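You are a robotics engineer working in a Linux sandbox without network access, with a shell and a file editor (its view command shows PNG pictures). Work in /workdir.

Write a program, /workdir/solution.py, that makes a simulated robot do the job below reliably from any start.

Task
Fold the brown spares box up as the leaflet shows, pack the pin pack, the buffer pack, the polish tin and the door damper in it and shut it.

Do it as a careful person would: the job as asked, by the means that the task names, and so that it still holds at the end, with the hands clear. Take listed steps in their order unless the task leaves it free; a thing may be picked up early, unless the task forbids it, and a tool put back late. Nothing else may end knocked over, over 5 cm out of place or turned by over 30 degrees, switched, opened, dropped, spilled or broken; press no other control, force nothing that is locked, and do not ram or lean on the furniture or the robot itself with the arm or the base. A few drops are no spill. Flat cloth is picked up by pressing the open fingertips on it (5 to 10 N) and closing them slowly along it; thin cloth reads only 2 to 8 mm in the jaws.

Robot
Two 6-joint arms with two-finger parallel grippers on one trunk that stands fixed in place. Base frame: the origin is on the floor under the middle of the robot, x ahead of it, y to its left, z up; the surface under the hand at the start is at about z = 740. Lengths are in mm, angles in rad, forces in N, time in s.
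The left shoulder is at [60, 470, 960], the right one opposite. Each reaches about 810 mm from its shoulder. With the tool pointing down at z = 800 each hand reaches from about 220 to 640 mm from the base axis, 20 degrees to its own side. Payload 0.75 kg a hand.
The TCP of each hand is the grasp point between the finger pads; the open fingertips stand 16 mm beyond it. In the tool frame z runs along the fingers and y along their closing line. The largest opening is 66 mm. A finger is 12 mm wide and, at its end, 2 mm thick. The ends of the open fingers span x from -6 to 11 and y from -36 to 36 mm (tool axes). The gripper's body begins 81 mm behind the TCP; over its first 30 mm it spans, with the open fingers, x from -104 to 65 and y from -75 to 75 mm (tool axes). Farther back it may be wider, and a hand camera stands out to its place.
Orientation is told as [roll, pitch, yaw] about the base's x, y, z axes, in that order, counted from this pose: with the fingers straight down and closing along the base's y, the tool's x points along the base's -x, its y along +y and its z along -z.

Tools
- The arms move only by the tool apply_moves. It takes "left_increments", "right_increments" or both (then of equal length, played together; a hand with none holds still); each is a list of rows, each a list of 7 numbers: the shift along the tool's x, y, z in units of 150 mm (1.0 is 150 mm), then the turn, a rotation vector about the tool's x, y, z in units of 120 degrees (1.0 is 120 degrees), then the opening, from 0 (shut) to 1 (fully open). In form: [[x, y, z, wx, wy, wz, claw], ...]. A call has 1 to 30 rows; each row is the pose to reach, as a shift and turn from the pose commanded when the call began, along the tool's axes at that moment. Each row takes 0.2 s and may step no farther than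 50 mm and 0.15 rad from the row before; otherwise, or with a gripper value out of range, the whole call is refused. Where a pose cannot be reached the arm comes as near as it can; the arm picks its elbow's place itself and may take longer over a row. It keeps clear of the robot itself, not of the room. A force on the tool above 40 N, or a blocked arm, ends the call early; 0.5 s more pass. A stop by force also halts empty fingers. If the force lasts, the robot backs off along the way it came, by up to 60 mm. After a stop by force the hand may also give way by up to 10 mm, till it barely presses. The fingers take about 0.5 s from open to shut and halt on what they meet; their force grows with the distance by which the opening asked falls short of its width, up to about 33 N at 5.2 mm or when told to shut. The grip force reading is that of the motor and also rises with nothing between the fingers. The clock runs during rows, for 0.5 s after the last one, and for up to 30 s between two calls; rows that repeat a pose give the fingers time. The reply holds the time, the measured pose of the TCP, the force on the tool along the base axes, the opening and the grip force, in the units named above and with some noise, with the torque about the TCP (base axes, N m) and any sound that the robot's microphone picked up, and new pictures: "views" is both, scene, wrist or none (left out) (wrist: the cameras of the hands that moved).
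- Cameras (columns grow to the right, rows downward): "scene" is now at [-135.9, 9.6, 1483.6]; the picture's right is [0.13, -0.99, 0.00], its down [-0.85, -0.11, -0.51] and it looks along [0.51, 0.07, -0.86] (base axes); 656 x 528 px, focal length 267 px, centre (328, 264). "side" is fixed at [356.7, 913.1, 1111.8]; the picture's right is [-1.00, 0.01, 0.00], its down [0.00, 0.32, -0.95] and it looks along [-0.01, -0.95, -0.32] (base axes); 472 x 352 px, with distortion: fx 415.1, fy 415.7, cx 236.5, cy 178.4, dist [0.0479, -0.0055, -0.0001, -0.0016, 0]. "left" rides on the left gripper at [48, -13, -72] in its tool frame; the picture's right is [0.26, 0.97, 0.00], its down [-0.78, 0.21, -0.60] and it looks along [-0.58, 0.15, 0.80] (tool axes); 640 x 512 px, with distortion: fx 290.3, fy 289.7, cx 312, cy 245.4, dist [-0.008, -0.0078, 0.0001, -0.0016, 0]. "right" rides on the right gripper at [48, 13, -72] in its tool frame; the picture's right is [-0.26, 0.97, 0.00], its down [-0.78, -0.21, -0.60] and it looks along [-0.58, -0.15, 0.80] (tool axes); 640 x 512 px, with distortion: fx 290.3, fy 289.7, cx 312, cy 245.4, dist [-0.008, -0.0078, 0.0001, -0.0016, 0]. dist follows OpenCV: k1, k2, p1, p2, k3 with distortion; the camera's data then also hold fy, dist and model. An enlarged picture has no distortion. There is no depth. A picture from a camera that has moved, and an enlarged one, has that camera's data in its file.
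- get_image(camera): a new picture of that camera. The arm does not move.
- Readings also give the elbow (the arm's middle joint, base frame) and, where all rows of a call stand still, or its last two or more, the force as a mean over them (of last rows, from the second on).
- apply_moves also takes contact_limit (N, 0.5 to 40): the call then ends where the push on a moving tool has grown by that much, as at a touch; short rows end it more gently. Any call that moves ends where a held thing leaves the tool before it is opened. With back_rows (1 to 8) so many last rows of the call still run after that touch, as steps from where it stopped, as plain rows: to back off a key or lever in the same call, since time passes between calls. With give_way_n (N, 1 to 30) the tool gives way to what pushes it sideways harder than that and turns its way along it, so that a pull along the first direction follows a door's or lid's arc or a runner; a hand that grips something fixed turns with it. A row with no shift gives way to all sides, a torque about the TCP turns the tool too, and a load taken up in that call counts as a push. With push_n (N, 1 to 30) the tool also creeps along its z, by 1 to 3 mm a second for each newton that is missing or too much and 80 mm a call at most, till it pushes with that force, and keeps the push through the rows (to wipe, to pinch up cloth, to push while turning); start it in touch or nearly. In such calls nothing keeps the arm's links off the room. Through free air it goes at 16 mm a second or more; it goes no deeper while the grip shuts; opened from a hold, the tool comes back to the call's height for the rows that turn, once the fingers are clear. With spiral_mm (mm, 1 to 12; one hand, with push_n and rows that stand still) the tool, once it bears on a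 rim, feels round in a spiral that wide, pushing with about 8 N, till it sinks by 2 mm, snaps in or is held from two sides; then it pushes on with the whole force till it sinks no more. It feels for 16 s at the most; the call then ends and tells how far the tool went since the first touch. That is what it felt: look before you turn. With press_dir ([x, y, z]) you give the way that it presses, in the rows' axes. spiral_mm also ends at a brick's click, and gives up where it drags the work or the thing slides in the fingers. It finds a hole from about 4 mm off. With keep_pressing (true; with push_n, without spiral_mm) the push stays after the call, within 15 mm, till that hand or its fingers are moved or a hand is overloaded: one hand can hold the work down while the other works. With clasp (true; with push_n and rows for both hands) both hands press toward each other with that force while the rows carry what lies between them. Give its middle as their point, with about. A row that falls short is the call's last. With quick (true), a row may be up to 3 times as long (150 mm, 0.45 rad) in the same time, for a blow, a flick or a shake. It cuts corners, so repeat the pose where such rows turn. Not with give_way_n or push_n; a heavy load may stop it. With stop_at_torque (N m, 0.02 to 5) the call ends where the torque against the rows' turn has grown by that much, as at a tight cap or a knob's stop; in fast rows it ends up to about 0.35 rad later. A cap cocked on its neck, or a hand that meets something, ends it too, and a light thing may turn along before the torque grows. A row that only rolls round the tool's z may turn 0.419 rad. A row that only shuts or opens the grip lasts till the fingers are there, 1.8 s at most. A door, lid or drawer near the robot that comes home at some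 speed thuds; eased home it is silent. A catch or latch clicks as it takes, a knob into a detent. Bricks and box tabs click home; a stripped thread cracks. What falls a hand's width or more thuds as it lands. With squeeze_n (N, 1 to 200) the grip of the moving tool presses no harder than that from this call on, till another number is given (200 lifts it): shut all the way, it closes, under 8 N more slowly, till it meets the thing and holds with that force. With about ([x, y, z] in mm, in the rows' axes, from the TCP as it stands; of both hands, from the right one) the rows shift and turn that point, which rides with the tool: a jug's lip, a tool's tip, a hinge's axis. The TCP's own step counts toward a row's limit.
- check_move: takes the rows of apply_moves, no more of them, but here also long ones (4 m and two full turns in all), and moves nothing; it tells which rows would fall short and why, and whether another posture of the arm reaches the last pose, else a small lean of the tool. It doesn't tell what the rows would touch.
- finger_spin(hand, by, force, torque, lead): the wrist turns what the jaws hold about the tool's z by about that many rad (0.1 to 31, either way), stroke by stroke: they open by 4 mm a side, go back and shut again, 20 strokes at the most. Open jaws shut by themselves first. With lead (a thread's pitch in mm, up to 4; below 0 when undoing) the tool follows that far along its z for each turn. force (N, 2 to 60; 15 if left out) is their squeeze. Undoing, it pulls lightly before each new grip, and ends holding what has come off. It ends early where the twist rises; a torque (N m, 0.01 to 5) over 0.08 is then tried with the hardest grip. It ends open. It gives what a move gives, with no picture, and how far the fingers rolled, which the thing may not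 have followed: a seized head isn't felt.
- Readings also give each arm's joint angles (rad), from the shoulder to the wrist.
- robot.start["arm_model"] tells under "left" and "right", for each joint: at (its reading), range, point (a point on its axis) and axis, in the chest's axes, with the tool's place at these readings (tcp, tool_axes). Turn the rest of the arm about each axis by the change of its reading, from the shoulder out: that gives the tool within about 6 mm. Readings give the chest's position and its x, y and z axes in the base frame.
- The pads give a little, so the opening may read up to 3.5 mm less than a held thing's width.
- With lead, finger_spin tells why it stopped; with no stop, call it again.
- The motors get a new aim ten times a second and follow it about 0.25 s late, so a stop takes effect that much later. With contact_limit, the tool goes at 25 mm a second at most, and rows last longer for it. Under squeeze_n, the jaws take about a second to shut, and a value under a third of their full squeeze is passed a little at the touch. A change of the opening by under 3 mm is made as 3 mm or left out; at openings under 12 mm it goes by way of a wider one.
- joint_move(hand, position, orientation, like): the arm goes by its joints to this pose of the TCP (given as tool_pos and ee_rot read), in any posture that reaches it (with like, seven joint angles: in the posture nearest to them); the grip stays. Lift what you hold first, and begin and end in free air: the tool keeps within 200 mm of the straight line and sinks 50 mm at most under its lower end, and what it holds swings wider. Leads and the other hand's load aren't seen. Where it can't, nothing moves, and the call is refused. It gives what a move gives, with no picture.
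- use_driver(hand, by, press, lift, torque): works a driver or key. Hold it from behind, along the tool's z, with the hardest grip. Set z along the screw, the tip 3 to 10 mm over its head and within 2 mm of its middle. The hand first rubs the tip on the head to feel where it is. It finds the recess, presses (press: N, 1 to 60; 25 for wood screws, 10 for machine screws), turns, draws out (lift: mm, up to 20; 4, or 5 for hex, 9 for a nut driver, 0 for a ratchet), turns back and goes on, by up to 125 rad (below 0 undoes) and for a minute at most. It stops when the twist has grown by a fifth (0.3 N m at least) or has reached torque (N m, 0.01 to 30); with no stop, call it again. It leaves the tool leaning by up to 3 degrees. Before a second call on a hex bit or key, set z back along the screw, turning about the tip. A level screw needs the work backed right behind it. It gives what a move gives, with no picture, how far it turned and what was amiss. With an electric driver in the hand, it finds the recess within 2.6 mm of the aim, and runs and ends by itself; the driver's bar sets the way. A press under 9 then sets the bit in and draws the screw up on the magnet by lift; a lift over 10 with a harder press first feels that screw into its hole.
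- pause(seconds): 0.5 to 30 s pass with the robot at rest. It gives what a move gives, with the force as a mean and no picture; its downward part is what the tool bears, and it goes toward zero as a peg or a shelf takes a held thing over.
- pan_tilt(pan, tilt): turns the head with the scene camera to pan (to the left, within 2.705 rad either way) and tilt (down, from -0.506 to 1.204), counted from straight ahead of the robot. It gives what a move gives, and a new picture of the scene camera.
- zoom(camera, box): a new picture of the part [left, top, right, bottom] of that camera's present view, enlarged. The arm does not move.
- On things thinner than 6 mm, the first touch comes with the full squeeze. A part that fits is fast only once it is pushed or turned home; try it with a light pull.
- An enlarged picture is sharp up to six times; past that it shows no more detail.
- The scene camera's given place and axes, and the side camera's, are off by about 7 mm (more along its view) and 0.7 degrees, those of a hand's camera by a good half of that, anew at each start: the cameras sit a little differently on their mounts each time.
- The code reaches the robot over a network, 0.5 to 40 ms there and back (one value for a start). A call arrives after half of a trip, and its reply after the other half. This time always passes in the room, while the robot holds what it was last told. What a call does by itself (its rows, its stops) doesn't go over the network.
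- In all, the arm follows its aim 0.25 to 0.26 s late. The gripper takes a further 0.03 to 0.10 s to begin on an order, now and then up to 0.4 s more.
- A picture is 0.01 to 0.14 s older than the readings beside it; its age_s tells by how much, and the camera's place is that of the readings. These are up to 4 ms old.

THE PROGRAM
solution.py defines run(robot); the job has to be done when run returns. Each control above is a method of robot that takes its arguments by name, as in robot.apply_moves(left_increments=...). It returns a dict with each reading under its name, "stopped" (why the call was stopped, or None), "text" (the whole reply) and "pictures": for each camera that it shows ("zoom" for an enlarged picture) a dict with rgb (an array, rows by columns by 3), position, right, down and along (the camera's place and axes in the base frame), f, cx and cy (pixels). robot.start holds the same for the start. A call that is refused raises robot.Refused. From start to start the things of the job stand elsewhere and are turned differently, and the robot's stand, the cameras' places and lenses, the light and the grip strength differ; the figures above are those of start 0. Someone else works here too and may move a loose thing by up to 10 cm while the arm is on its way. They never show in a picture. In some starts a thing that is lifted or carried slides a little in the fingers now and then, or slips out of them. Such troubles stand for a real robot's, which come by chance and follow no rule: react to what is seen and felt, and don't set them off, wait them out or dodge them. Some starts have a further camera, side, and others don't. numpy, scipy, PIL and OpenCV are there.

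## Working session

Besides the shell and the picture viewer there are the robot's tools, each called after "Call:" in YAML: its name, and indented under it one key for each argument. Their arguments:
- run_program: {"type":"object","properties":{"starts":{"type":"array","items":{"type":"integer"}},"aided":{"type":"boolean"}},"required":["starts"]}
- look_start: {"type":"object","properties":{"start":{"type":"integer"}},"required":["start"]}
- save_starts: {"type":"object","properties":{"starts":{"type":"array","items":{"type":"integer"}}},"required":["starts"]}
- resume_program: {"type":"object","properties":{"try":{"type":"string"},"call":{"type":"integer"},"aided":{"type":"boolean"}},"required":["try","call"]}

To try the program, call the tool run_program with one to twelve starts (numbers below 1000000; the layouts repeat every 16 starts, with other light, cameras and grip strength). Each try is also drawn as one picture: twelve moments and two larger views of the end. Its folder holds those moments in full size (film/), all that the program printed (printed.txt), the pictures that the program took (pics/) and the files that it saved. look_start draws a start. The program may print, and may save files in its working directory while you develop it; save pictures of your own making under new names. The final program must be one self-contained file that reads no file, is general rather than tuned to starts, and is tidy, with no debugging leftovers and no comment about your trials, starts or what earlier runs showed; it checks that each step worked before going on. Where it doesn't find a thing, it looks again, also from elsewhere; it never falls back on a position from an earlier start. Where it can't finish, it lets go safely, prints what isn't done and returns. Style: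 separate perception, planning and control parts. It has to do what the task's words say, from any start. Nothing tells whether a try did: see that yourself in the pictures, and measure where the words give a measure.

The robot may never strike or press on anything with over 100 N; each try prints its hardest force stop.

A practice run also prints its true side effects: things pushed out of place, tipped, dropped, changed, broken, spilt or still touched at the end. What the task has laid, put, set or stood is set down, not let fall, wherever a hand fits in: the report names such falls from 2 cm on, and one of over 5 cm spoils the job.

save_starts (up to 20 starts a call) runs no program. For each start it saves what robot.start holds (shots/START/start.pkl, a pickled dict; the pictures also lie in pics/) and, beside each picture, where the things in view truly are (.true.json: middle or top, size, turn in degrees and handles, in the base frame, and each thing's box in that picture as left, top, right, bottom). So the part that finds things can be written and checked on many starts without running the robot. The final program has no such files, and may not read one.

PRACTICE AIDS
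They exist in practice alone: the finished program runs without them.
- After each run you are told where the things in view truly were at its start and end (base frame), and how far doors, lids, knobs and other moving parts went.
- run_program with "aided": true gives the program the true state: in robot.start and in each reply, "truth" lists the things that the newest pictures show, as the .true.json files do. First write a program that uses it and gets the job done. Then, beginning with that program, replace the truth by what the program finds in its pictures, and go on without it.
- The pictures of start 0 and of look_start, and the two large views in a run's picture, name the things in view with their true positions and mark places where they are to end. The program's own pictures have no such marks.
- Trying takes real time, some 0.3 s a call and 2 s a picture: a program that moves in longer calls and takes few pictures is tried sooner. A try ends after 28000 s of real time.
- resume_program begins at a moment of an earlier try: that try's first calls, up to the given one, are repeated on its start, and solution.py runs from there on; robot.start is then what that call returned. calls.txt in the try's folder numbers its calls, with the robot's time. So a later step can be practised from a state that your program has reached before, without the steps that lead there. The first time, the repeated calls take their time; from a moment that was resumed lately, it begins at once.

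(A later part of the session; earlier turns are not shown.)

```bash
cd /workdir; cat src/b_sight.py; cat dev/tail.py dev/dry.py dev/p.sh
```

```text
# ---------------------------------------------------------------- perception

class Picture:
    """A picture with its camera; the camera's place can be given in place of the one it came with."""

    def __init__(self, data, place=None):
        self.rgb = cv2.GaussianBlur(data["rgb"].astype(np.float32), (0, 0), 0.7)
        self.p, self.R = place or (vec(*data["position"]),
                                   squared_up(np.array([data["right"], data["down"], data["along"]]).T))
        self.f = vec(data["f"], data.get("fy", data["f"]))
        self.centre = vec(data["cx"], data["cy"])
        self.dist = data.get("dist", (0, 0, 0, 0))

    @cached_property
    def robot(self):
        """The pixels that show the black robot."""
        high, low = self.rgb.max(2), self.rgb.min(2)
        dark = (high < 0.45 * np.percentile(self.rgb[..., 0], 90)) & (excess(high, low) < 0.16)
        dark &= excess(self.rgb[..., 1], self.rgb[..., 0]) < 0.07
        return cv2.dilate(cv2.morphologyEx(np.uint8(dark), cv2.MORPH_OPEN, np.ones((9, 9))), np.ones((9, 9))) > 0

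    @cached_property
    def colours(self):
        return np.where(self.robot[..., None], np.nan, self.rgb)

    @cached_property
    def brown(self):
        """How much each pixel has of the card's colour."""
        return excess(self.colours[..., 0], self.colours[..., 2])

    @cached_property
    def slope(self):
        """The relative change of brightness to the right and downward."""
        return np.dstack(np.gradient(np.log(self.colours[..., 0] + 30))[::-1])

    def project(self, points):
        c = (np.asarray(points) - self.p) @ self.R
        x, y = (c[..., i] / np.maximum(c[..., 2], 1) for i in (0, 1))
        k1, k2, p1, p2 = self.dist[:4]
        r2 = np.minimum(x * x + y * y, 3)
        k = 1 + k1 * r2 + k2 * r2 * r2
        return np.stack([x * k + 2 * p1 * x * y + p2 * (r2 + 2 * x * x),
                         y * k + p1 * (r2 + 2 * y * y) + 2 * p2 * x * y], -1) * self.f + self.centre

    def cast(self, points, height):
        """Where the points appear to lie on the level plane at that height."""
        rays = points - self.p
        return self.p + rays * (height - self.p[2]) / rays[:, 2:]

    @staticmethod
    def sample(layer, pixels):
        pixels = np.float32(np.clip(pixels - 0.5, -9, 9999))
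        return cv2.remap(layer, pixels[..., 0], pixels[..., 1], cv2.INTER_LINEAR,
                         borderMode=cv2.BORDER_CONSTANT, borderValue=[np.nan] * 3)

    def normals(self, points, directions):
        """The pixels of points on an edge, and the edge's normal in the picture."""
        pixels = self.project(points)
        along = self.project(points + directions * 0.1) - pixels
        return pixels, along[:, ::-1] * (1, -1) / (np.linalg.norm(along, axis=1, keepdims=True) + 1e-9)


def excess(one, other):
    return (one - other) / (one + other + 30)


class Grid:
    """Square cells on a level plane, as seen from above."""

    def __init__(self, centre, half_x, half_y, size):
        self.size = size
        xs, ys = (np.arange(-(half // size), half // size + 1) * size for half in (half_x, half_y))
        self.points = centre + np.stack(np.broadcast_arrays(xs[:, None], ys[None, :], 0), -1)
        self.x, self.y = self.points[..., 0], self.points[..., 1]

    def view(self, picture, layer):
        return picture.sample(layer, picture.project(self.points))

    def index(self, points):
        steps = np.round((np.asarray(points) - self.points[0, 0]) / self.size).astype(int)
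        return tuple(np.clip(steps[..., i], 0, self.x.shape[i] - 1) for i in (0, 1))

    def cover(self, shapes):
        cells = np.zeros(self.x.shape, np.uint8)
        for shape in shapes:
            corners = (shape - self.points[0, 0])[:, 1::-1] / self.size
            cv2.fillConvexPoly(cells, cv2.convexHull(np.int32(np.round(corners * 16))), 1, shift=4)
        return cells > 0

    def distance(self, cells):
        """From each cell to the nearest of these."""
        return ndimage.distance_transform_edt(~cells) * self.size if cells.any() else np.full(cells.shape, np.inf)

    def match(self, evidence, patterns):
        """The score, point and key of the pattern that fits best."""
        results = []
        for key, pattern in patterns.items():
            padded = np.pad(np.float32(evidence), len(pattern) // 2)
            _, score, _, (j, i) = cv2.minMaxLoc(cv2.matchTemplate(padded, np.float32(pattern), cv2.TM_CCORR))
            results.append((score, self.points[i, j], key))
        return max(results, key=lambda result: result[0])


PLAN = Grid(vec(430, -80, TABLE), 430, 700, 4)
ON_TABLE = (20, 20, 1e-3, 1e-3, 1e-3, 6)
IN_SPACE = (30, 30, 30, 6, 6, 6)


def outline(picture, box):
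    """The edge points that stand against the background, and their outward steps of one pixel."""
    points, directions = box.edges()
    rays = points - picture.p
    steps = np.cross(directions, rays)
    steps *= (rays @ picture.R[:, 2] / picture.f[0] / (np.linalg.norm(steps, axis=1) + 1e-9))[:, None]
    free = [np.isinf(box.first_hit(picture.p, points + steps * k)) for k in (0.2, -0.2)]
    index = np.flatnonzero((free[0] != free[1]) & (rays @ picture.R[:, 2] > 30))
    return index, directions[index], (steps * np.where(free[0], 1, -1)[:, None])[index]


def find_outline(picture, box, reach):
    """Seeks the card's outline across the expected one: which points, their normals, and where along them."""
    index, directions, steps = outline(picture, box)
    points = box.edges()[0][index]
    pixels, normals = picture.normals(points, directions)
    normals *= np.sign(np.sum(normals * (picture.project(points + steps) - pixels), 1))[:, None]
    offsets = np.arange(-reach - 2, reach + 2.01, 0.5)
    profiles = picture.sample(picture.brown, pixels[:, None] + normals[:, None] * offsets[:, None])
    falls, offsets = np.nan_to_num(profiles[:, :-4] - profiles[:, 4:]), offsets[2:-2]
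    best = np.argmax(falls[:, 1:-1] * (1 - 0.3 * np.abs(offsets[1:-1]) / reach), 1) + 1
    before, peak, after = (falls[np.arange(len(best)), best + k] for k in (-1, 0, 1))
    offset = offsets[best] + 0.25 * np.clip((before - after) / np.minimum(before - 2 * peak + after, -1e-6), -2, 2)
    seen = np.isfinite(picture.sample(picture.brown, pixels[:, None]))[:, 0]
    for k in (3, max(reach, 5)):
        seen &= np.isinf(box.first_hit(picture.p, points + steps * k))
    found = seen & (peak > 0.05) & (before > 0) & (after > 0)
    return index[found], normals[found], (np.sum(pixels * normals, 1) + offset)[found], seen.sum()


def align(picture, box, freedom, reaches, hinges=()):
    """Moves and bends the model onto the card's outline; also tells how many points fit, and what share."""
    sigma = vec(*freedom, *[10] * len(hinges))
    for reach in reaches:
        index, normals, goals, seen = find_outline(picture, box, reach)

        def across(change):
            return np.sum(picture.project(box.nudged(change, hinges).edges()[0][index]) * normals, 1)

        now = across(np.zeros(len(sigma)))
        J = np.array([across(probe * 0.01) - now for probe in np.eye(len(sigma))]).T * 100
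        change = np.zeros(len(sigma))
        for power in (1, 2, 2, 2):
            weights = (1 + ((goals - now - J @ change) * 4 / reach) ** 2) ** -power
            change = np.linalg.solve(J.T @ (J * weights[:, None]) + np.diag(reach ** 2 / sigma ** 2),
                                     J.T @ (weights * (goals - now)))
        fitting = np.sum(np.abs(goals - now - J @ change) < 2)
        box = box.nudged(change, hinges)
    return box, fitting, fitting / max(seen, 1)


def edge_score(picture, box, names):
    """How well the visible edges of these panels meet edges in the picture."""
    points, directions = box.edges(names)
    pixels, normals = picture.normals(points, directions)
    slopes = np.abs(np.sum(picture.sample(picture.slope, pixels[:, None])[:, 0] * normals, 1))
    return np.nansum((np.minimum(slopes, 0.09) - 0.025)[box.first_hit(picture.p, points) > 0.997])


def read_hinge(picture, box, name, most):
    """The model with one hinge at the angle that the picture shows."""
    models = [box.folded({name: angle}) for angle in np.arange(0, most + 1, 1.5)]
    return max(models, key=lambda model: edge_score(picture, model, carried_by(name)))


def search_box(picture, box, yaws):
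    """The place at which the model's shape best covers what is brown."""
    around = Grid(vec(*box.p[:2], TABLE), 400, 400, PLAN.size)
    patterns = {}
    for yaw in yaws:
        model = box.placed(*box.p[:2], yaw)
        cover = around.cover([picture.cast(model.corners(name), TABLE) for name in PANELS])
        patterns[yaw] = 2.0 * cover - (around.distance(cover) < 25)
    _, p, yaw = PLAN.match(np.nan_to_num(np.clip((PLAN.view(picture, picture.brown) - 0.15) * 12, -1, 1)), patterns)
    return box.placed(*p[:2], yaw)


def camera_place(picture, box, reaches):
    """Where the camera must be for the flat blank to lie as given, or None."""
    seen, fitting, share = align(picture, box, IN_SPACE, reaches)
    if fitting < 70 or share < 0.7:
        return None
    back = box.R @ seen.R.T
    return box.p + back @ (picture.p - seen.p), back @ picture.R


def calibrate(views, blank):
    """The errors of both arms and the blank's true pose, from views of it by the hands' cameras."""
    def unpack(x):
        return {"left": x[3:15], "right": x[15:]}, blank.placed(*(vec(*blank.p[:2], blank.yaw) + x[:3]))

    def misfit(x):
        (errors, box), terms = unpack(x), [x / spread]
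        for (arm, q, picture), p, R in measured:
            (p1, R1), p2, R2 = arm.camera(picture, q, errors[arm.name]), box.p + box.R @ p, box.R @ R
            terms += [(p1 - p2 + (R1 - R2) @ (100 * Z)) / 0.8, to_vector(R1 @ R2.T) / 0.003]
        return np.concatenate(terms)

    spread = vec(12, 12, 1, *([0.04] * 6 + [4] * 3 + [0.007] * 3) * 2)
    x = np.zeros(len(spread))
    for reaches in ((45, 32, 22, 14, 9, 6, 4, 3), (16, 10, 6, 4, 3, 3)):
        (errors, box), measured = unpack(x), []
        for arm, q, picture in views:
            corrected = copy(picture)
            corrected.p, corrected.R = arm.camera(picture, q, errors[arm.name])
            place = camera_place(corrected, box, reaches)
            if place:
                measured.append(((arm, q, picture), box.R.T @ (place[0] - box.p), box.R.T @ place[1]))
        fit = least_squares(misfit, x, x_scale=spread, loss="soft_l1", f_scale=2)
        x = fit.x
    counts = [sum(view[0].name == name for view, _, _ in measured) for name in ("left", "right")]
    if min(counts) < 4 or np.median(np.abs(fit.fun[len(x):])) > 1.5:
        raise Trouble("the hands' cameras do not agree on where the blank lies")
    return unpack(x)


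class Room:
    """The table top: its near edge, and how far it is from each place to the rim and to what stands on it."""

    def __init__(self, picture, blank):
        rgb = PLAN.view(picture, picture.colours)
        off_card = PLAN.distance(PLAN.cover([blank.corners(name) for name in PANELS]))
        ratio = np.nan_to_num(rgb / np.nanmedian(rgb[(off_card > 12) & (off_card < 60)], 0))
        light = ratio.mean(2)
        grey = (light > 0.68) & (light < 1.24) & (np.ptp(ratio, axis=2) < 0.17 * light)
        parts = ndimage.label(ndimage.binary_opening(grey, np.ones((5, 5))))[0]
        table = np.isin(parts, parts[(off_card < 20) & (parts > 0)])
        self.edge = np.percentile([PLAN.x[column, 0].min() for column in table.T if column.sum() > 40], 20)
        table |= (off_card < 10) & (PLAN.x >= self.edge)
        parts = ndimage.label(PLAN.cover([PLAN.points[table]]) & (light > 1.24) & (off_card > 4))[0]
        large = np.flatnonzero(np.bincount(parts.ravel())[1:] > 400) + 1
        self.standing = PLAN.cover([PLAN.points[parts == part] for part in large])
        table = ndimage.binary_fill_holes(ndimage.grey_closing(np.uint8(table), size=(25, 25))) & ~self.standing
        self.to_rim, self.to_standing = PLAN.distance(~table), PLAN.distance(self.standing)
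        self.searched = np.logical_or.accumulate(table[::-1])[::-1]

    def depth(self, y):
        """How far out the table is clear."""
        return np.min(PLAN.x[:, 0], where=self.standing[:, PLAN.index((0, y, 0))[1]], initial=PLAN.x.max())


def thing_evidence(picture, grid, colour, taken):
    """For each cell, from -1 to 1: how much it looks like a part of a thing of that colour."""
    red, green, blue = cv2.split(grid.view(picture, picture.colours))
    known = np.isfinite(green) & ~grid.cover(taken)
    if not known.any():
        return np.zeros(known.shape)
    ground = cv2.medianBlur(np.uint8(np.where(known, green, np.median(green[known]))), int(50 / grid.size) * 2 + 1)
    masks = {"red": excess(red, green) > 0.18,
             "green": (excess(green, red) > 0.08) & (excess(green, blue) > 0.02),
             "blue": (excess(blue, red) > 0.2) & (excess(blue, green) > 0.08),
             "white": (green > 1.24 * ground) & (excess(red, blue) < 0.15)}
    evidence = np.select([masks[colour], masks["white"]], [1, 0.6], -1)
    return ndimage.grey_closing(evidence, size=int(6 / grid.size) * 2 + 1) * known


def thing_pattern(picture, thing, size):
    """What a thing's top and the ground about it should add to the score, as this camera sees them."""
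    kind = thing.kind
    base, top = thing.shape(kind.length - size, kind.width - size), thing.p + Z * kind.height
    grid = Grid(top, 66, 66, size)
    face, body = (grid.cover([picture.cast(np.vstack([base + Z * kind.height, base + Z * low]), top[2])])
                  for low in (kind.height - kind.band, 0))
    around = (grid.distance(body) <= 6) & ~body
    return face / face.sum() - 0.5 * around / around.sum()


def find_things(picture, room):
    """Those of the things that the picture shows."""
    found, bodies = {}, []
    for name, kind in KINDS.items():
        top = TABLE + kind.height
        thing, taken = Thing(kind, vec(*picture.p[:2], TABLE), 0), [picture.cast(body, top) for body in bodies]
        grid, yaws = Grid(vec(430, -80, top), 330, 640, 3), range(0, 180, 15)
        for _ in range(2):
            evidence = thing_evidence(picture, grid, kind.colour, taken)
            evidence = np.where(room.searched[PLAN.index(grid.points)], evidence, np.minimum(evidence, 0))
            patterns = {yaw: thing_pattern(picture, thing._replace(yaw=yaw), grid.size)
                        for yaw in ([0] if thing.round else yaws)}
            score, p, yaw = grid.match(evidence, patterns)
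            thing = Thing(kind, vec(*p[:2], TABLE), yaw)
            grid, yaws = Grid(p, 75, 75, 1), range(yaw - 22, yaw + 23, 2)
        if score > (1.25 if kind.colour == "white" else 0.8):
            found[name] = thing
            base = thing.shape(kind.length + 6, kind.width + 6)
            bodies.append(np.vstack([base, base + Z * kind.height]))
    return found


class Sight:
    """Takes pictures with the head's camera and those of the hands, and follows the box in them."""

    TABLE_CORNERS = [vec(x, y, TABLE) for x in (150, 700) for y in (-560, 480)]

    def __init__(self, hands):
        self.hands, self.robot = hands, hands.robot
        self.overview = self.place = None

    def turn_head(self, pan, tilt):
        self.overview = Picture(self.hands.take(self.robot.pan_tilt(pan=pan, tilt=tilt))["pictures"]["scene"])
        self.place = None

    def zoom(self, points):
        pixels, size = self.overview.project(points), vec(*self.overview.rgb.shape[1::-1])
        half = size / 2 * np.clip(np.max(np.ptp(pixels, axis=0) / size), 1 / 6, 1)
        middle = np.clip((pixels.min(0) + pixels.max(0)) / 2, half, size - half)
        reply = self.robot.zoom(camera="scene", box=np.r_[middle - half, middle + half].astype(int).tolist())
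        return Picture(self.hands.take(reply)["pictures"]["zoom"], self.place)

    def table(self):
        return self.zoom(self.TABLE_CORNERS)

    def close_up(self, box, names=PANELS, margin=25):
        corners = np.vstack([box.corners(name) for name in names])
        return self.zoom(np.vstack([corners + margin * (X + Y), corners - margin * (X + Y)]))

    def from_hand(self, arm):
        picture = Picture(self.hands.take(self.robot.get_image(camera=arm.name))["pictures"][arm.name])
        picture.p, picture.R = arm.camera(picture, arm.q, arm.errors)
        return picture

    def search(self, box):
        picture = self.table()
        box = search_box(picture, box, range(0, 360, 4))
        return align(picture, box, ON_TABLE, (12, 8, 5, 4, 3))[0]

    def follow(self, box, changed=None):
        """The box as it is now; changed gives the hinges that may have moved, with their greatest angles."""
        for _ in range(3):
            picture = self.close_up(box.folded({name: 0 for name in changed or ()}))
            seen = align(picture, box, ON_TABLE, (24, 16, 10, 6, 4, 3))[0]
            for name, most in (changed or {}).items():
                seen = read_hinge(picture, seen, name, most)
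            bent = [name for name, angle in seen.angles.items() if angle > 4 and name not in LOCKED]
            seen, fitting, share = align(picture, seen, ON_TABLE, (8, 5, 4, 3), bent)
            if fitting > 60 and share > 0.55:
                return seen
            box = self.search(box)
        raise Trouble("the box is not to be seen")

    def confirm(self, box):
        """Makes sure that the box has not been moved while the hands were on their way."""
        seen, fitting, share = align(self.close_up(box), box, ON_TABLE, (12, 8, 5, 3))
        if share < 0.4 or (fitting > 40 and norm(seen.p - box.p) + 2 * abs(wrap(seen.yaw - box.yaw)) > 8):
            raise Trouble("the box has moved")


# ================= debug tail
import os, pickle, sys, time as _time, traceback
np.set_printoptions(precision=1, suppress=True, linewidth=200)
class Spy:
    def __init__(s, robot):
        s._r = robot; s.n = 0; s.start = robot.start; s.Refused = robot.Refused; s.truth = {}; s.fresh = {}; s.last = robot.start; s.note(robot.start)
    def note(s, r):
        if r.get('truth') and r.get('pictures'):
            s.fresh = {t['name'].replace('brown spares box ', '').replace('right', 'near').replace('left', 'far').replace('lid wing', 'wing').replace('lid flap', 'flap'): t for t in r['truth']}
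            s.truth.update(s.fresh)
    def __getattr__(s, k):
        f = getattr(s._r, k)
        def call(**a):
            r = f(**a); s.n += 1; s.last = r; s.note(r)
            for line in r['text'].splitlines():
                if any(w in line for w in ('heard', 'short by', 'stopped')): print('   #%d' % s.n, line[:170])
            return r
        return call
SHORT = {n: ''.join(w[0] for w in n.split()) if ' ' in n else n[:2] for n in PANELS}
SHORT.update({'near wing': 'nwg', 'far wing': 'fwg', 'front wall': 'FW', 'back wall': 'BW', 'wall top': 'top', 'inner wall': 'IW'})
def _state(spy, box):
    t = spy.truth.get('brown spares box'); out = '(%d,%d,%.0f)' % (*box.p[:2], box.yaw % 360)
    if t: out += ' err(%d,%d,%.0f%s)' % (*(box.p[:2] - t['centre'][:2]), wrap(box.yaw - t['yaw']), ' TILT%d' % t['tilt'] if t['tilt'] > 1 else '')
    for n, a in box.angles.items():
        g = spy.fresh.get(n, {}).get('now')
        if 'tab' not in n and (abs(a) > 4 or abs(g or 0) > 4) and not (n in LOCKED and a == LOCKED[n] and abs(a - (g or a)) < 8):
            out += ' %s %.0f' % (SHORT[n], a) + ('' if g is None or abs(g - a) < 2.5 else '/%.0f' % g)
    return out
def _wrap(cls, name, after=None, before=None):
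    f = getattr(cls, name)
    def g(self, *a, **k):
        if before: before(self, *a, **k)
        try: r = f(self, *a, **k)
        except Trouble as e:
            if not getattr(e, 'told', 0):
                e.told = 1; fr = [x for x in traceback.extract_tb(e.__traceback__) if x.name not in ('g', 'play', 'move')]
                print('   #%d TROUBLE' % SPY.n, str(e)[:110], '@', ' '.join('%s:%d' % (x.name, x.lineno) for x in fr))
            raise
        if after: after(self, r, *a, **k)
        return r
    setattr(cls, name, g)
def _follow(self, r, box, changed=None):
    if changed: print('   #%d see' % SPY.n, _state(SPY, r))
    if self.place: pickle.dump((SPY.last['pictures']['zoom'], self.place, (box.p, box.R, box.angles), changed, SPY.fresh), open('follow%04d.pkl' % SPY.n, 'wb'))
_wrap(Sight, 'follow', _follow)
STATE = '/workdir/state'
def _key(r): return '%.1f_%s' % (r['time'], '_'.join('%.3f' % x for x in r['left_joint angles'][:2] + r['right_joint angles'][:2]))
def _save(job, step):
    os.makedirs(STATE, exist_ok=True)
    pickle.dump(dict(n=SPY.n, step=step, arms=[(a.errors, a.sent, a.claw, tuple(a.aim)) for a in job.hands.both], clicks=job.hands.clicks, over={k: v for k, v in job.sight.overview.__dict__.items()}, place=job.sight.place,
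        box=(job.box.p, job.box.R, job.box.angles), room=job.room.__dict__, things={n: (t.p, t.yaw) for n, t in job.things.items()}, locked=job.locked), open(f'{STATE}/{_key(SPY.last)}.pkl', 'wb'))
def _load(job):
    d = pickle.load(open(f'{STATE}/{_key(SPY.start)}.pkl', 'rb')); SPY.n = d['n']
    for a, (e, s, c, aim) in zip(job.hands.both, d['arms']): a.errors, a.sent, a.claw, a.aim = e, s, c, Aim(*aim)
    job.hands.clicks = d['clicks']; job.hands.adrift = False; job.sight.overview = Picture.__new__(Picture); job.sight.overview.__dict__ = d['over']; job.sight.place = d['place']
    job.box = Box(*d['box']); job.room = Room.__new__(Room); job.room.__dict__ = d['room']; job.things = {n: Thing(KINDS[n], *t) for n, t in d['things'].items()}; job.locked = d['locked']
    return d['step']
def _trace(names):
    f = Hands.move
    def g(self, paths, *a, **k):
        f(self, paths, *a, **k); fr = sys._getframe(1)
        if fr.f_code.co_name in names and JOB.box:
            JOB.sight.zoom([JOB.box.at(u, v, 30) for u in (-150, 150) for v in (-150, 250)]); t = SPY.truth['brown spares box']
            print('      #%d %s:%d' % (SPY.n, fr.f_code.co_name[:9], fr.f_lineno), *['%s %.0f' % (SHORT[n], SPY.fresh[n]['now']) for n in TRACE_PANELS if n in SPY.fresh], '|', *['%s(%d %d %d) F(%d %d %d) w%.0f' % (a.name[0], *JOB.box.local(a.pose()[0]), *(JOB.box.R.T @ a.force), a.width) for a in paths], '|', *np.int32(t['centre'][:2]), int(t['yaw']))
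    Hands.move = g
for _n in ('take_bearings', 'fold_side', 'fold_ear', 'roll_front_wall', 'raise_back_wall', 'pack_one', 'fold_flap', 'fold_wing', 'shut_lid', 'drag', 'tow', 'set_aside', 'withdraw'):
    _wrap(Job, _n)
_wrap(Job, 'drag', before=lambda s, g: print('   #%d drag (%d,%d,%.0f)->(%d,%d)' % (SPY.n, *s.box.p[:2], s.box.yaw % 360, *g.p[:2])))
_wrap(Job, 'tow', before=lambda s, g: print('   #%d tow (%d,%d,%.0f)->(%d,%d)' % (SPY.n, *s.box.p[:2], s.box.yaw % 360, *g.p[:2])))
_wrap(Job, 'carry', before=lambda s, arm, name, take, lay, place, height: print('   #%d carry %s %s (%d,%d)->(%d,%d) tilt %.0f roll %.0f' % (SPY.n, arm.name[0], name, *s.things[name].p[:2], *place.p[:2], np.degrees(np.arccos(-take[2, 2])), np.degrees(np.arcsin(take[2, 1])))))
def run(robot):
    global SPY, JOB
    SPY = Spy(robot); JOB = job = Job(SPY); first = _load(job) if robot.start['time'] > 0 else 0
    if TRACE: _trace(TRACE)
    for k, (name, step) in list(enumerate(job.steps()))[first:LAST + 1]:
        if k and 'left_joint angles' in SPY.last: _save(job, k)
        print('STEP', k, name, 'call', SPY.n, 't %.0f' % SPY.last['time'])
        try: step()
        except (Trouble, robot.Refused) as e:
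            print('FAILED', k, e); job.withdraw(); break
        if k == 0: print('   edge', job.room.edge, 'depth', [int(job.room.depth(y)) for y in (150, 0, -150, -300)], _state(SPY, job.box))
        job.hands.wait(0.5)
    else:
        if LAST < 7: _save(job, LAST + 1)
        print('END call', SPY.n, 't %.0f' % SPY.last['time'])
"""Kinematic dry run of the whole job on the 16 layouts, without the simulator."""
import sys,pickle,json,glob,time
src=''.join(open(f).read() for f in sorted(glob.glob('/workdir/src/[a-e]_*.py'))); exec(compile(src,'solution.py','exec'))
import traceback
class Rb:
    Refused=KeyError
def layout(s):
    T={}
    for f in glob.glob(f'/workdir/shots/{s}/pics/*.true.json'):
        d=json.load(open(f)); d=d if isinstance(d,list) else d.get('things',d)
        for t in d: T[t['name']]=t
    return T
def room_of(s):
    import os
    f=f'/workdir/runs/045_start{s}/'
    if os.path.exists(f):
        d=pickle.load(open(f+'data.pkl','rb')); l,r,place,p,yaw=pickle.load(open(f+'cal.pkl','rb')); return Room(Picture(d['table'],place),FLAT.placed(*p[:2],yaw))
    r=room_of(3); r.standing[:]=False; r.to_standing[:]=999; return r
def dry(s):
    rb=Rb(); rb.start=pickle.load(open(f'/workdir/shots/{s}/start.pkl','rb')); job=Job(rb); T=layout(s); b=T['brown spares box']; H=job.hands; log=[]; calls=[0]
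    job.box=FLAT.placed(*b['centre'][:2],b['yaw']); job.room=room_of(s); job.things={n:Thing(KINDS[n],vec(*T[n]['centre'][:2],TABLE),T[n]['yaw']) for n in KINDS}
    def play(scripts,rest=0,**o):
        calls[0]+=1; fr=sys._getframe(2); fr=fr.f_back if fr.f_code.co_name in('travel','rise') else fr; at='%s:%d'%(fr.f_code.co_name,fr.f_lineno)
        for a,rows in scripts.items():
            for q,w in rows:
                p,R=a.chain.pose(q); hull=p+HAND@R.T
                if (q<a.chain.limits[0]+.03).any() or (q>a.chain.limits[1]-.03).any(): log.append('LIMIT %s %s j%s'%(a.name[0],at,[(int(j),int(np.sign(q[j]))) for j in np.flatnonzero((q<a.chain.limits[0]+.03)|(q>a.chain.limits[1]-.03))]))
                if ((hull[:,0]<170)&(hull[:,2]<835)).any(): log.append('PLATE %s %s'%(a.name[0],at))
                if job.room.to_standing[PLAN.index(hull-np.outer(hull[:,2]-TABLE,X/4))][hull[:,2]<1000].min(initial=9)<1: log.append('LEAFLET %s %s'%(a.name[0],at))
            a.sent,a.claw=rows[-1]; a.q=a.joints(a.aim.p,a.aim.R,a.sent); a.width=a.claw if a.claw else held[0]; a.force=-a.aim.F
    held=[5]
    H.play=play; H.settle=lambda *a,**k:0; H.wait=lambda s:0; H.resync=lambda:0
    def bear(arm,force,tries=0): arm.aim=arm.aim._replace(F=-force*Z); H.clicks+=1
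    H.bear=bear
    job.sight.confirm=lambda b:0; job.find=lambda wanted=():0; job.sight.from_hand=lambda a:0
    globals()['find_things']=lambda p,r:job.things
    def follow(box,changed=None):
        for n in changed or ():
            if n in ('back wall','lid') and len(changed)>2: continue
            if not job.locked or n not in LOCKED: box=box.folded({n:{'flap':55,'back wall':max(30,box.angles['back wall']),'lid':max(12,box.angles['lid'])}.get(n,100 if 'wing' in n else 84)})
        return box
    job.sight.follow=follow
    def spy(name,after):
        f=getattr(job,name)
        def g(*a,**k):
            if name=='carry': held[0]=job.things[a[1]].kind.width; src=job.things[a[1]].p
            try: f(*a,**k)
            except Trouble as e: log.append('TROUBLE %s %s'%(e,[x.name+str(x.lineno) for x in traceback.extract_tb(e.__traceback__)][1:4])); raise
            finally: held[0]=5
            after(*a,**k)
        setattr(job,name,g)
    def dragged(goal):
        st,sp=plan_drag(H.both,job.room,job.box,goal); job.box=st; log.append('drag%d(%d,%d)'%(len(sp),*st.p[:2]))
    def towed(goal):
        old=job.box; job.things={n:t._replace(p=goal.at(*old.local(t.p))) if job.packed(n) else t for n,t in job.things.items()}; job.box=goal; log.append('tow(%d,%d)'%tuple(goal.p[:2]))
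    spy('drag',dragged); spy('tow',towed)
    spy('carry',lambda arm,n,take,lay,place,height: log.append('%s:%s%s t%.0f r%.0f'%(arm.name[0],n[:3],'(%d,%d)'%tuple(place.p[:2]) if height<60 else '',np.degrees(np.arccos(-take[2,2])),abs(np.degrees(np.arcsin(take[2,1]))))))
    for n in ('fold_side','fold_ear','roll_front_wall','raise_back_wall','fold_flap','fold_wing','shut_lid','set_aside'): spy(n,lambda *a:0)
    job.withdraw()
    try:
        for name,step in job.steps()[1:]: step()
    except Trouble as e: log.append('FAILED '+name+str(e))
    print(s,calls,'; '.join(dict.fromkeys(log)),flush=True)
for s in map(int,sys.argv[1:]): dry(s)
#!/bin/bash
# print last run
d=$(ls -d /workdir/runs/* | sort -V | tail -1); echo $d; cut -c1-${1:-260} $d/printed.txt; ls $d/pics | grep png | grep -v ^000 | sed 's/.png//' | tr '\n' ' '
```

```bash
cd /workdir; ls dev; ls runs | tail -5
```

```text
__pycache__
aid.py
an1.py
an2.py
an3.py
an4.py
an5.py
an6.py
an7.py
build.sh
core.py
ctl.py
dry.py
fake.py
kin.py
lib.py
model.py
mont.py
ops.py
p.sh
rect.py
rect2.py
tail.py
045_start11
045_start12
045_start14
045_start3
045_start8
```

View /workdir/start0/pics/000_scene.png

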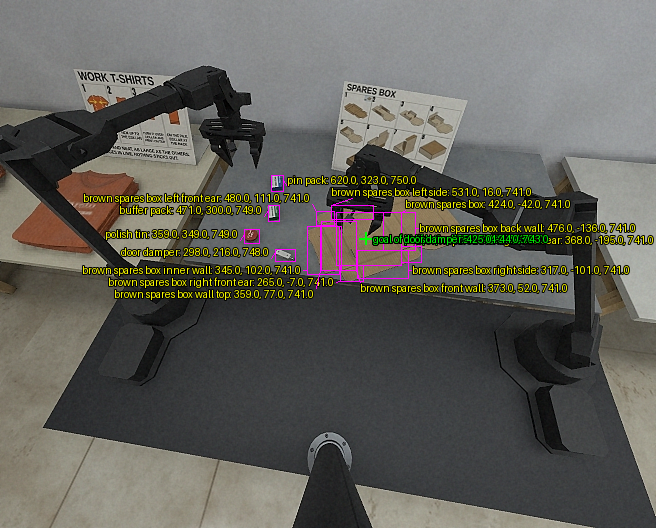

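```bash
cd /workdir; grep -n "^def " dev/aid.py; sed -n '/^def ears/,/^def [a-df-z]/p' dev/aid.py | head -70; sed -n '/^def crease(/,/^def /p' dev/aid.py | head -50
```

```text
5:def proj(p,Xw):
29:def reach(a,p,R): return np.linalg.norm(p-R@TIP-R@Z*200-a.shoulder)
30:def dirv(n,th): t=np.radians(th); return n*np.cos(t)+Z*np.sin(t)
32:def holdpose(a,pt,tmin=25,d=None,flip=1):
38:def hold(b,a,pt,F=20,**k):
41:def up(b,a,d=110):
43:def crease(b,a,h,name,Hh,n,L,ysign,P=16,lean=6,lat=0,T=6,top=170,dbg=True,strokes=1):
80:def shift(b,c1,yaw1,spots,F=9):
97:def ears(b,su):
121:def front(b,a,h,path):
153:def sounds(b):
155:def show(b,tag,names,at,h=30,*more):
157:def ri(*v): return ' '.join('%d'%round(x) for x in v)
158:def seat(b,a):
163:def back(b,a,h):
179:def tongs(b,a,kind,su=0):
207:def feasible(a,p,R):
210:def tow(b,a,c1,yaw1=180):
218:def pack(b,a,name):
235:def lidpt(b,u,v,bb,bl,z=1.35):
237:def flatten(b,a,u,v,R,F=18):
243:def crease2(b,a,h,name,Hh,n,L,ysign,P=16,lean=6,late=6,lat=0,T=6,top=170,wait=6):
280:def raise_lid(b,a):
294:def shut(b,a,h):
304:def shut(b,a,h):
321:def flappt(b,bl,al,r,off=3.3): return lidpt(b,0,285.4,91,bl-1,0)+r*dirv(b.V,90+bl+al)-off*dirv(b.V,180+bl+al)
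322:def shut(b,a,h):
def ears(b,su):
    D=-b.U*su; side=('right' if su>0 else 'left')
    def kit(a,sv):
        E=-b.V*sv; H=b.W(96.5*su,78.2*sv); y=D*np.sign(D@X)*sv; lat=22
        ori=lambda lat: frame(-Z+E*tan(lat),y)
        while reach(a,H+D*15+E*24+Z*30,ori(lat))>580: lat+=1
        R=ori(lat)
        return (lambda d,e,w,z=30,F=O: Aim(H+D*(d-w/2)+E*e+Z*z,R,w,F)),H,E,np.sign(y@D)
    def ang(tag,a,k):
        g=b.look(k[1],30); p=a.finger(k[3])-k[1]
        print(tag,g.get(side+' front ear'),g.get(side+' back ear'),g.get(side+' side'),'dez',vec(p@D,p@k[2],p[2]),a.force,a.width,a.grip,b.c[:2],b.yaw)
    def sweep(a,k,d):
        at=k[0]; s=at(-20,-34,4,110); b.travel(a,s.p,s.R,4); b.move({a:[at(-20,-34,4)]}); b.settle(a,within=2)
        b.move({a:[at(10,-36,30),at(27,-22,50),at(33,0,54)]},step=6)
        b.move({a:[at(31,28,44)]},step=6); ang('in',a,k)
        b.move({a:[at(d+3,30,d+6),at(d,30,d+2)]},step=3,rest=3); ang('pinch',a,k)
    kl,kr=kit(b.L,-1),kit(b.R,1)
    s=kl[0](-20,-34,4,110); b.travel(b.L,s.p,s.R,4)
    s=kr[0](15,30,40,110); b.travel(b.R,s.p,s.R,40); b.move({b.R:[kr[0](15,30,40,25)]}); b.settle(b.R); b.move({b.R:[kr[0](0,30,0,25)]},rest=3); ang('grip',b.R,kr)
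    sweep(b.L,kl,24); b.take(b.robot.pause(seconds=4)); at=kl[0]
    b.move({b.L:[at(28,28,36),at(30,28,42,72),at(15,36,34,72),at(15,36,34,32)]},step=8); b.settle(b.L); b.move({b.L:[at(0,36,0,32)]},rest=3); ang('regrip',b.L,kl)
    b.move({b.R:[kr[0](12,30,24,25),kr[0](12,20,24,110)]})
    sweep(b.R,kr,17); b.take(b.robot.pause(seconds=4)); at=kr[0]
    b.move({b.R:[at(26,28,36),at(28,26,42,110)]},step=10); at=kl[0]; b.move({b.L:[at(12,36,24,32),at(12,30,24,110)]}); ang('done',b.L,kl)
def front(b,a,h,path):
def crease(b,a,h,name,Hh,n,L,ysign,P=16,lean=6,lat=0,T=6,top=170,dbg=True,strokes=1):
    t=cross(Z,n); y=n*np.sign(n@ysign); so=np.sign(y@n); t=t*np.sign(t@(Hh-a.shoulder))
    ori=lambda lat: frame(-Z-n*tan(lean)+t*tan(lat),y)
    while reach(a,Hh+n*(L-25),ori(lat))>582: lat+=1
    R=ori(lat)
    at=lambda d,z,w=66: Hh+n*d+Z*z-R[:,1]*so*w/2
    def ang(tag):
        if not dbg: return
        g=b.look(Hh,30).get(name); p=a.finger(so)-Hh
        print(tag,g,'dzt',vec(p@n,p[2],p@t),'F',vec(a.force@n,a.force[2],a.force@t),'h',h.force,b.c[:2],b.cz,b.yaw); return g
    F0=h.aim.F
    def arc(r,th,w=66,f=0):
        x=np.radians(th); return Aim(at(r*np.cos(x),r*np.sin(x),w),w=w,F=dirv(n,th+90)*f)
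    b.travel(a,at(L+5,110),R); b.move({a:[Aim(at(L+5,12),w=66)]})
    for k in range(strokes+1):
        b.settle(a)
        b.move({a:[Aim(at(L+5,-1.5)),Aim(F=-Z*3)]},step=4,rest=2); b.bear(a,-Z*5,tries=2); z0=a.aim.p[2]-at(0,0)[2]
        b.move({a:[Aim(at(L,z0)),Aim(F=-Z*4-n*P)],h:[Aim(F=F0+n*P*.3),Aim(F=F0+n*P*.6)]},step=3,rest=2); ang('in')
        L1=(a.finger(so)-Hh)@n
        if k<strokes:
            b.move({a:[Aim(at(L1-L+L*np.cos(np.radians(th)),z0+L*np.sin(np.radians(th))),F=-n*P+Z*fz) for th,fz in ((0,1),(8,2),(16,1),(24,0),(32,-1))]},step=3); ang('first')
            b.move({a:[Aim(F=O)],h:[Aim(F=F0)]}); a.rebase()
            b.move({a:[Aim(a.aim.p+Z*8),Aim(at(L+9,L*.7)),Aim(at(L+5,12))]},step=10); ang('off')
    b.move({a:[Aim(at(L1-L+L*d,z0+L*z),F=-n*P*f) for d,z,f in ((1,0,1),(.95,.25,.9),(.83,.5,.8),(.62,.68,.6),(.35,.8,.45))]},step=3); ang('60')
    r=L-8; f=T*L/r
    b.move({a:[arc(r,90,f=f),arc(r,112,50,f=f)],h:[Aim(F=F0+n*f*.6)]},step=5); ang('112')
    def now(): p=a.finger(so)-Hh; return np.degrees(np.arctan2(p[2],p@n))%360+1
    for i in range(8):
        th=now()
        if th>top-3 or np.linalg.norm(a.force)>27: break
        th2=min(top,th+14)
        if i and th<last+8: f=min(f+4,22)
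        last=th
        b.move({a:[arc(r,th2,40,f)],h:[Aim(F=F0+n*min(12,f*.7*np.sin(np.radians(th))))]},step=5,rest=2); ang('push %.0f'%f)
    b.take(b.robot.pause(seconds=6))
    b.move({a:[arc(r,th,40) for th in (150,125,100,80,60) if th<top],h:[Aim(F=F0)]},step=6); ang('back')
    up(b,a); ang('end')
def shift(b,c1,yaw1,spots,F=9):
```

```bash
cd /workdir; timeout 500 python3 dev/dry.py 11 12 | cut -c1-900
```

```text
11 [325] drag2(350,-65); drag2(402,-65); LIMIT l fold_ear:1474 j[(1, 1)]; tow(365,40); l:pol t6 r0; l:pin t0 r0; l:buf t0 r0; l:doo t0 r0; tow(385,125); tow(385,45)
12 [374] l:pin(406,216) t0 r0; l:doo(302,248) t0 r0; drag2(330,-77); drag2(334,-65); drag2(402,-65); drag2(355,-65); tow(365,40); l:pol t6 r0; l:pin t0 r0; l:buf t25 r5; l:doo t0 r0; tow(347,125); PLATE l catch_edge:1382; tow(385,125); tow(385,45)
```

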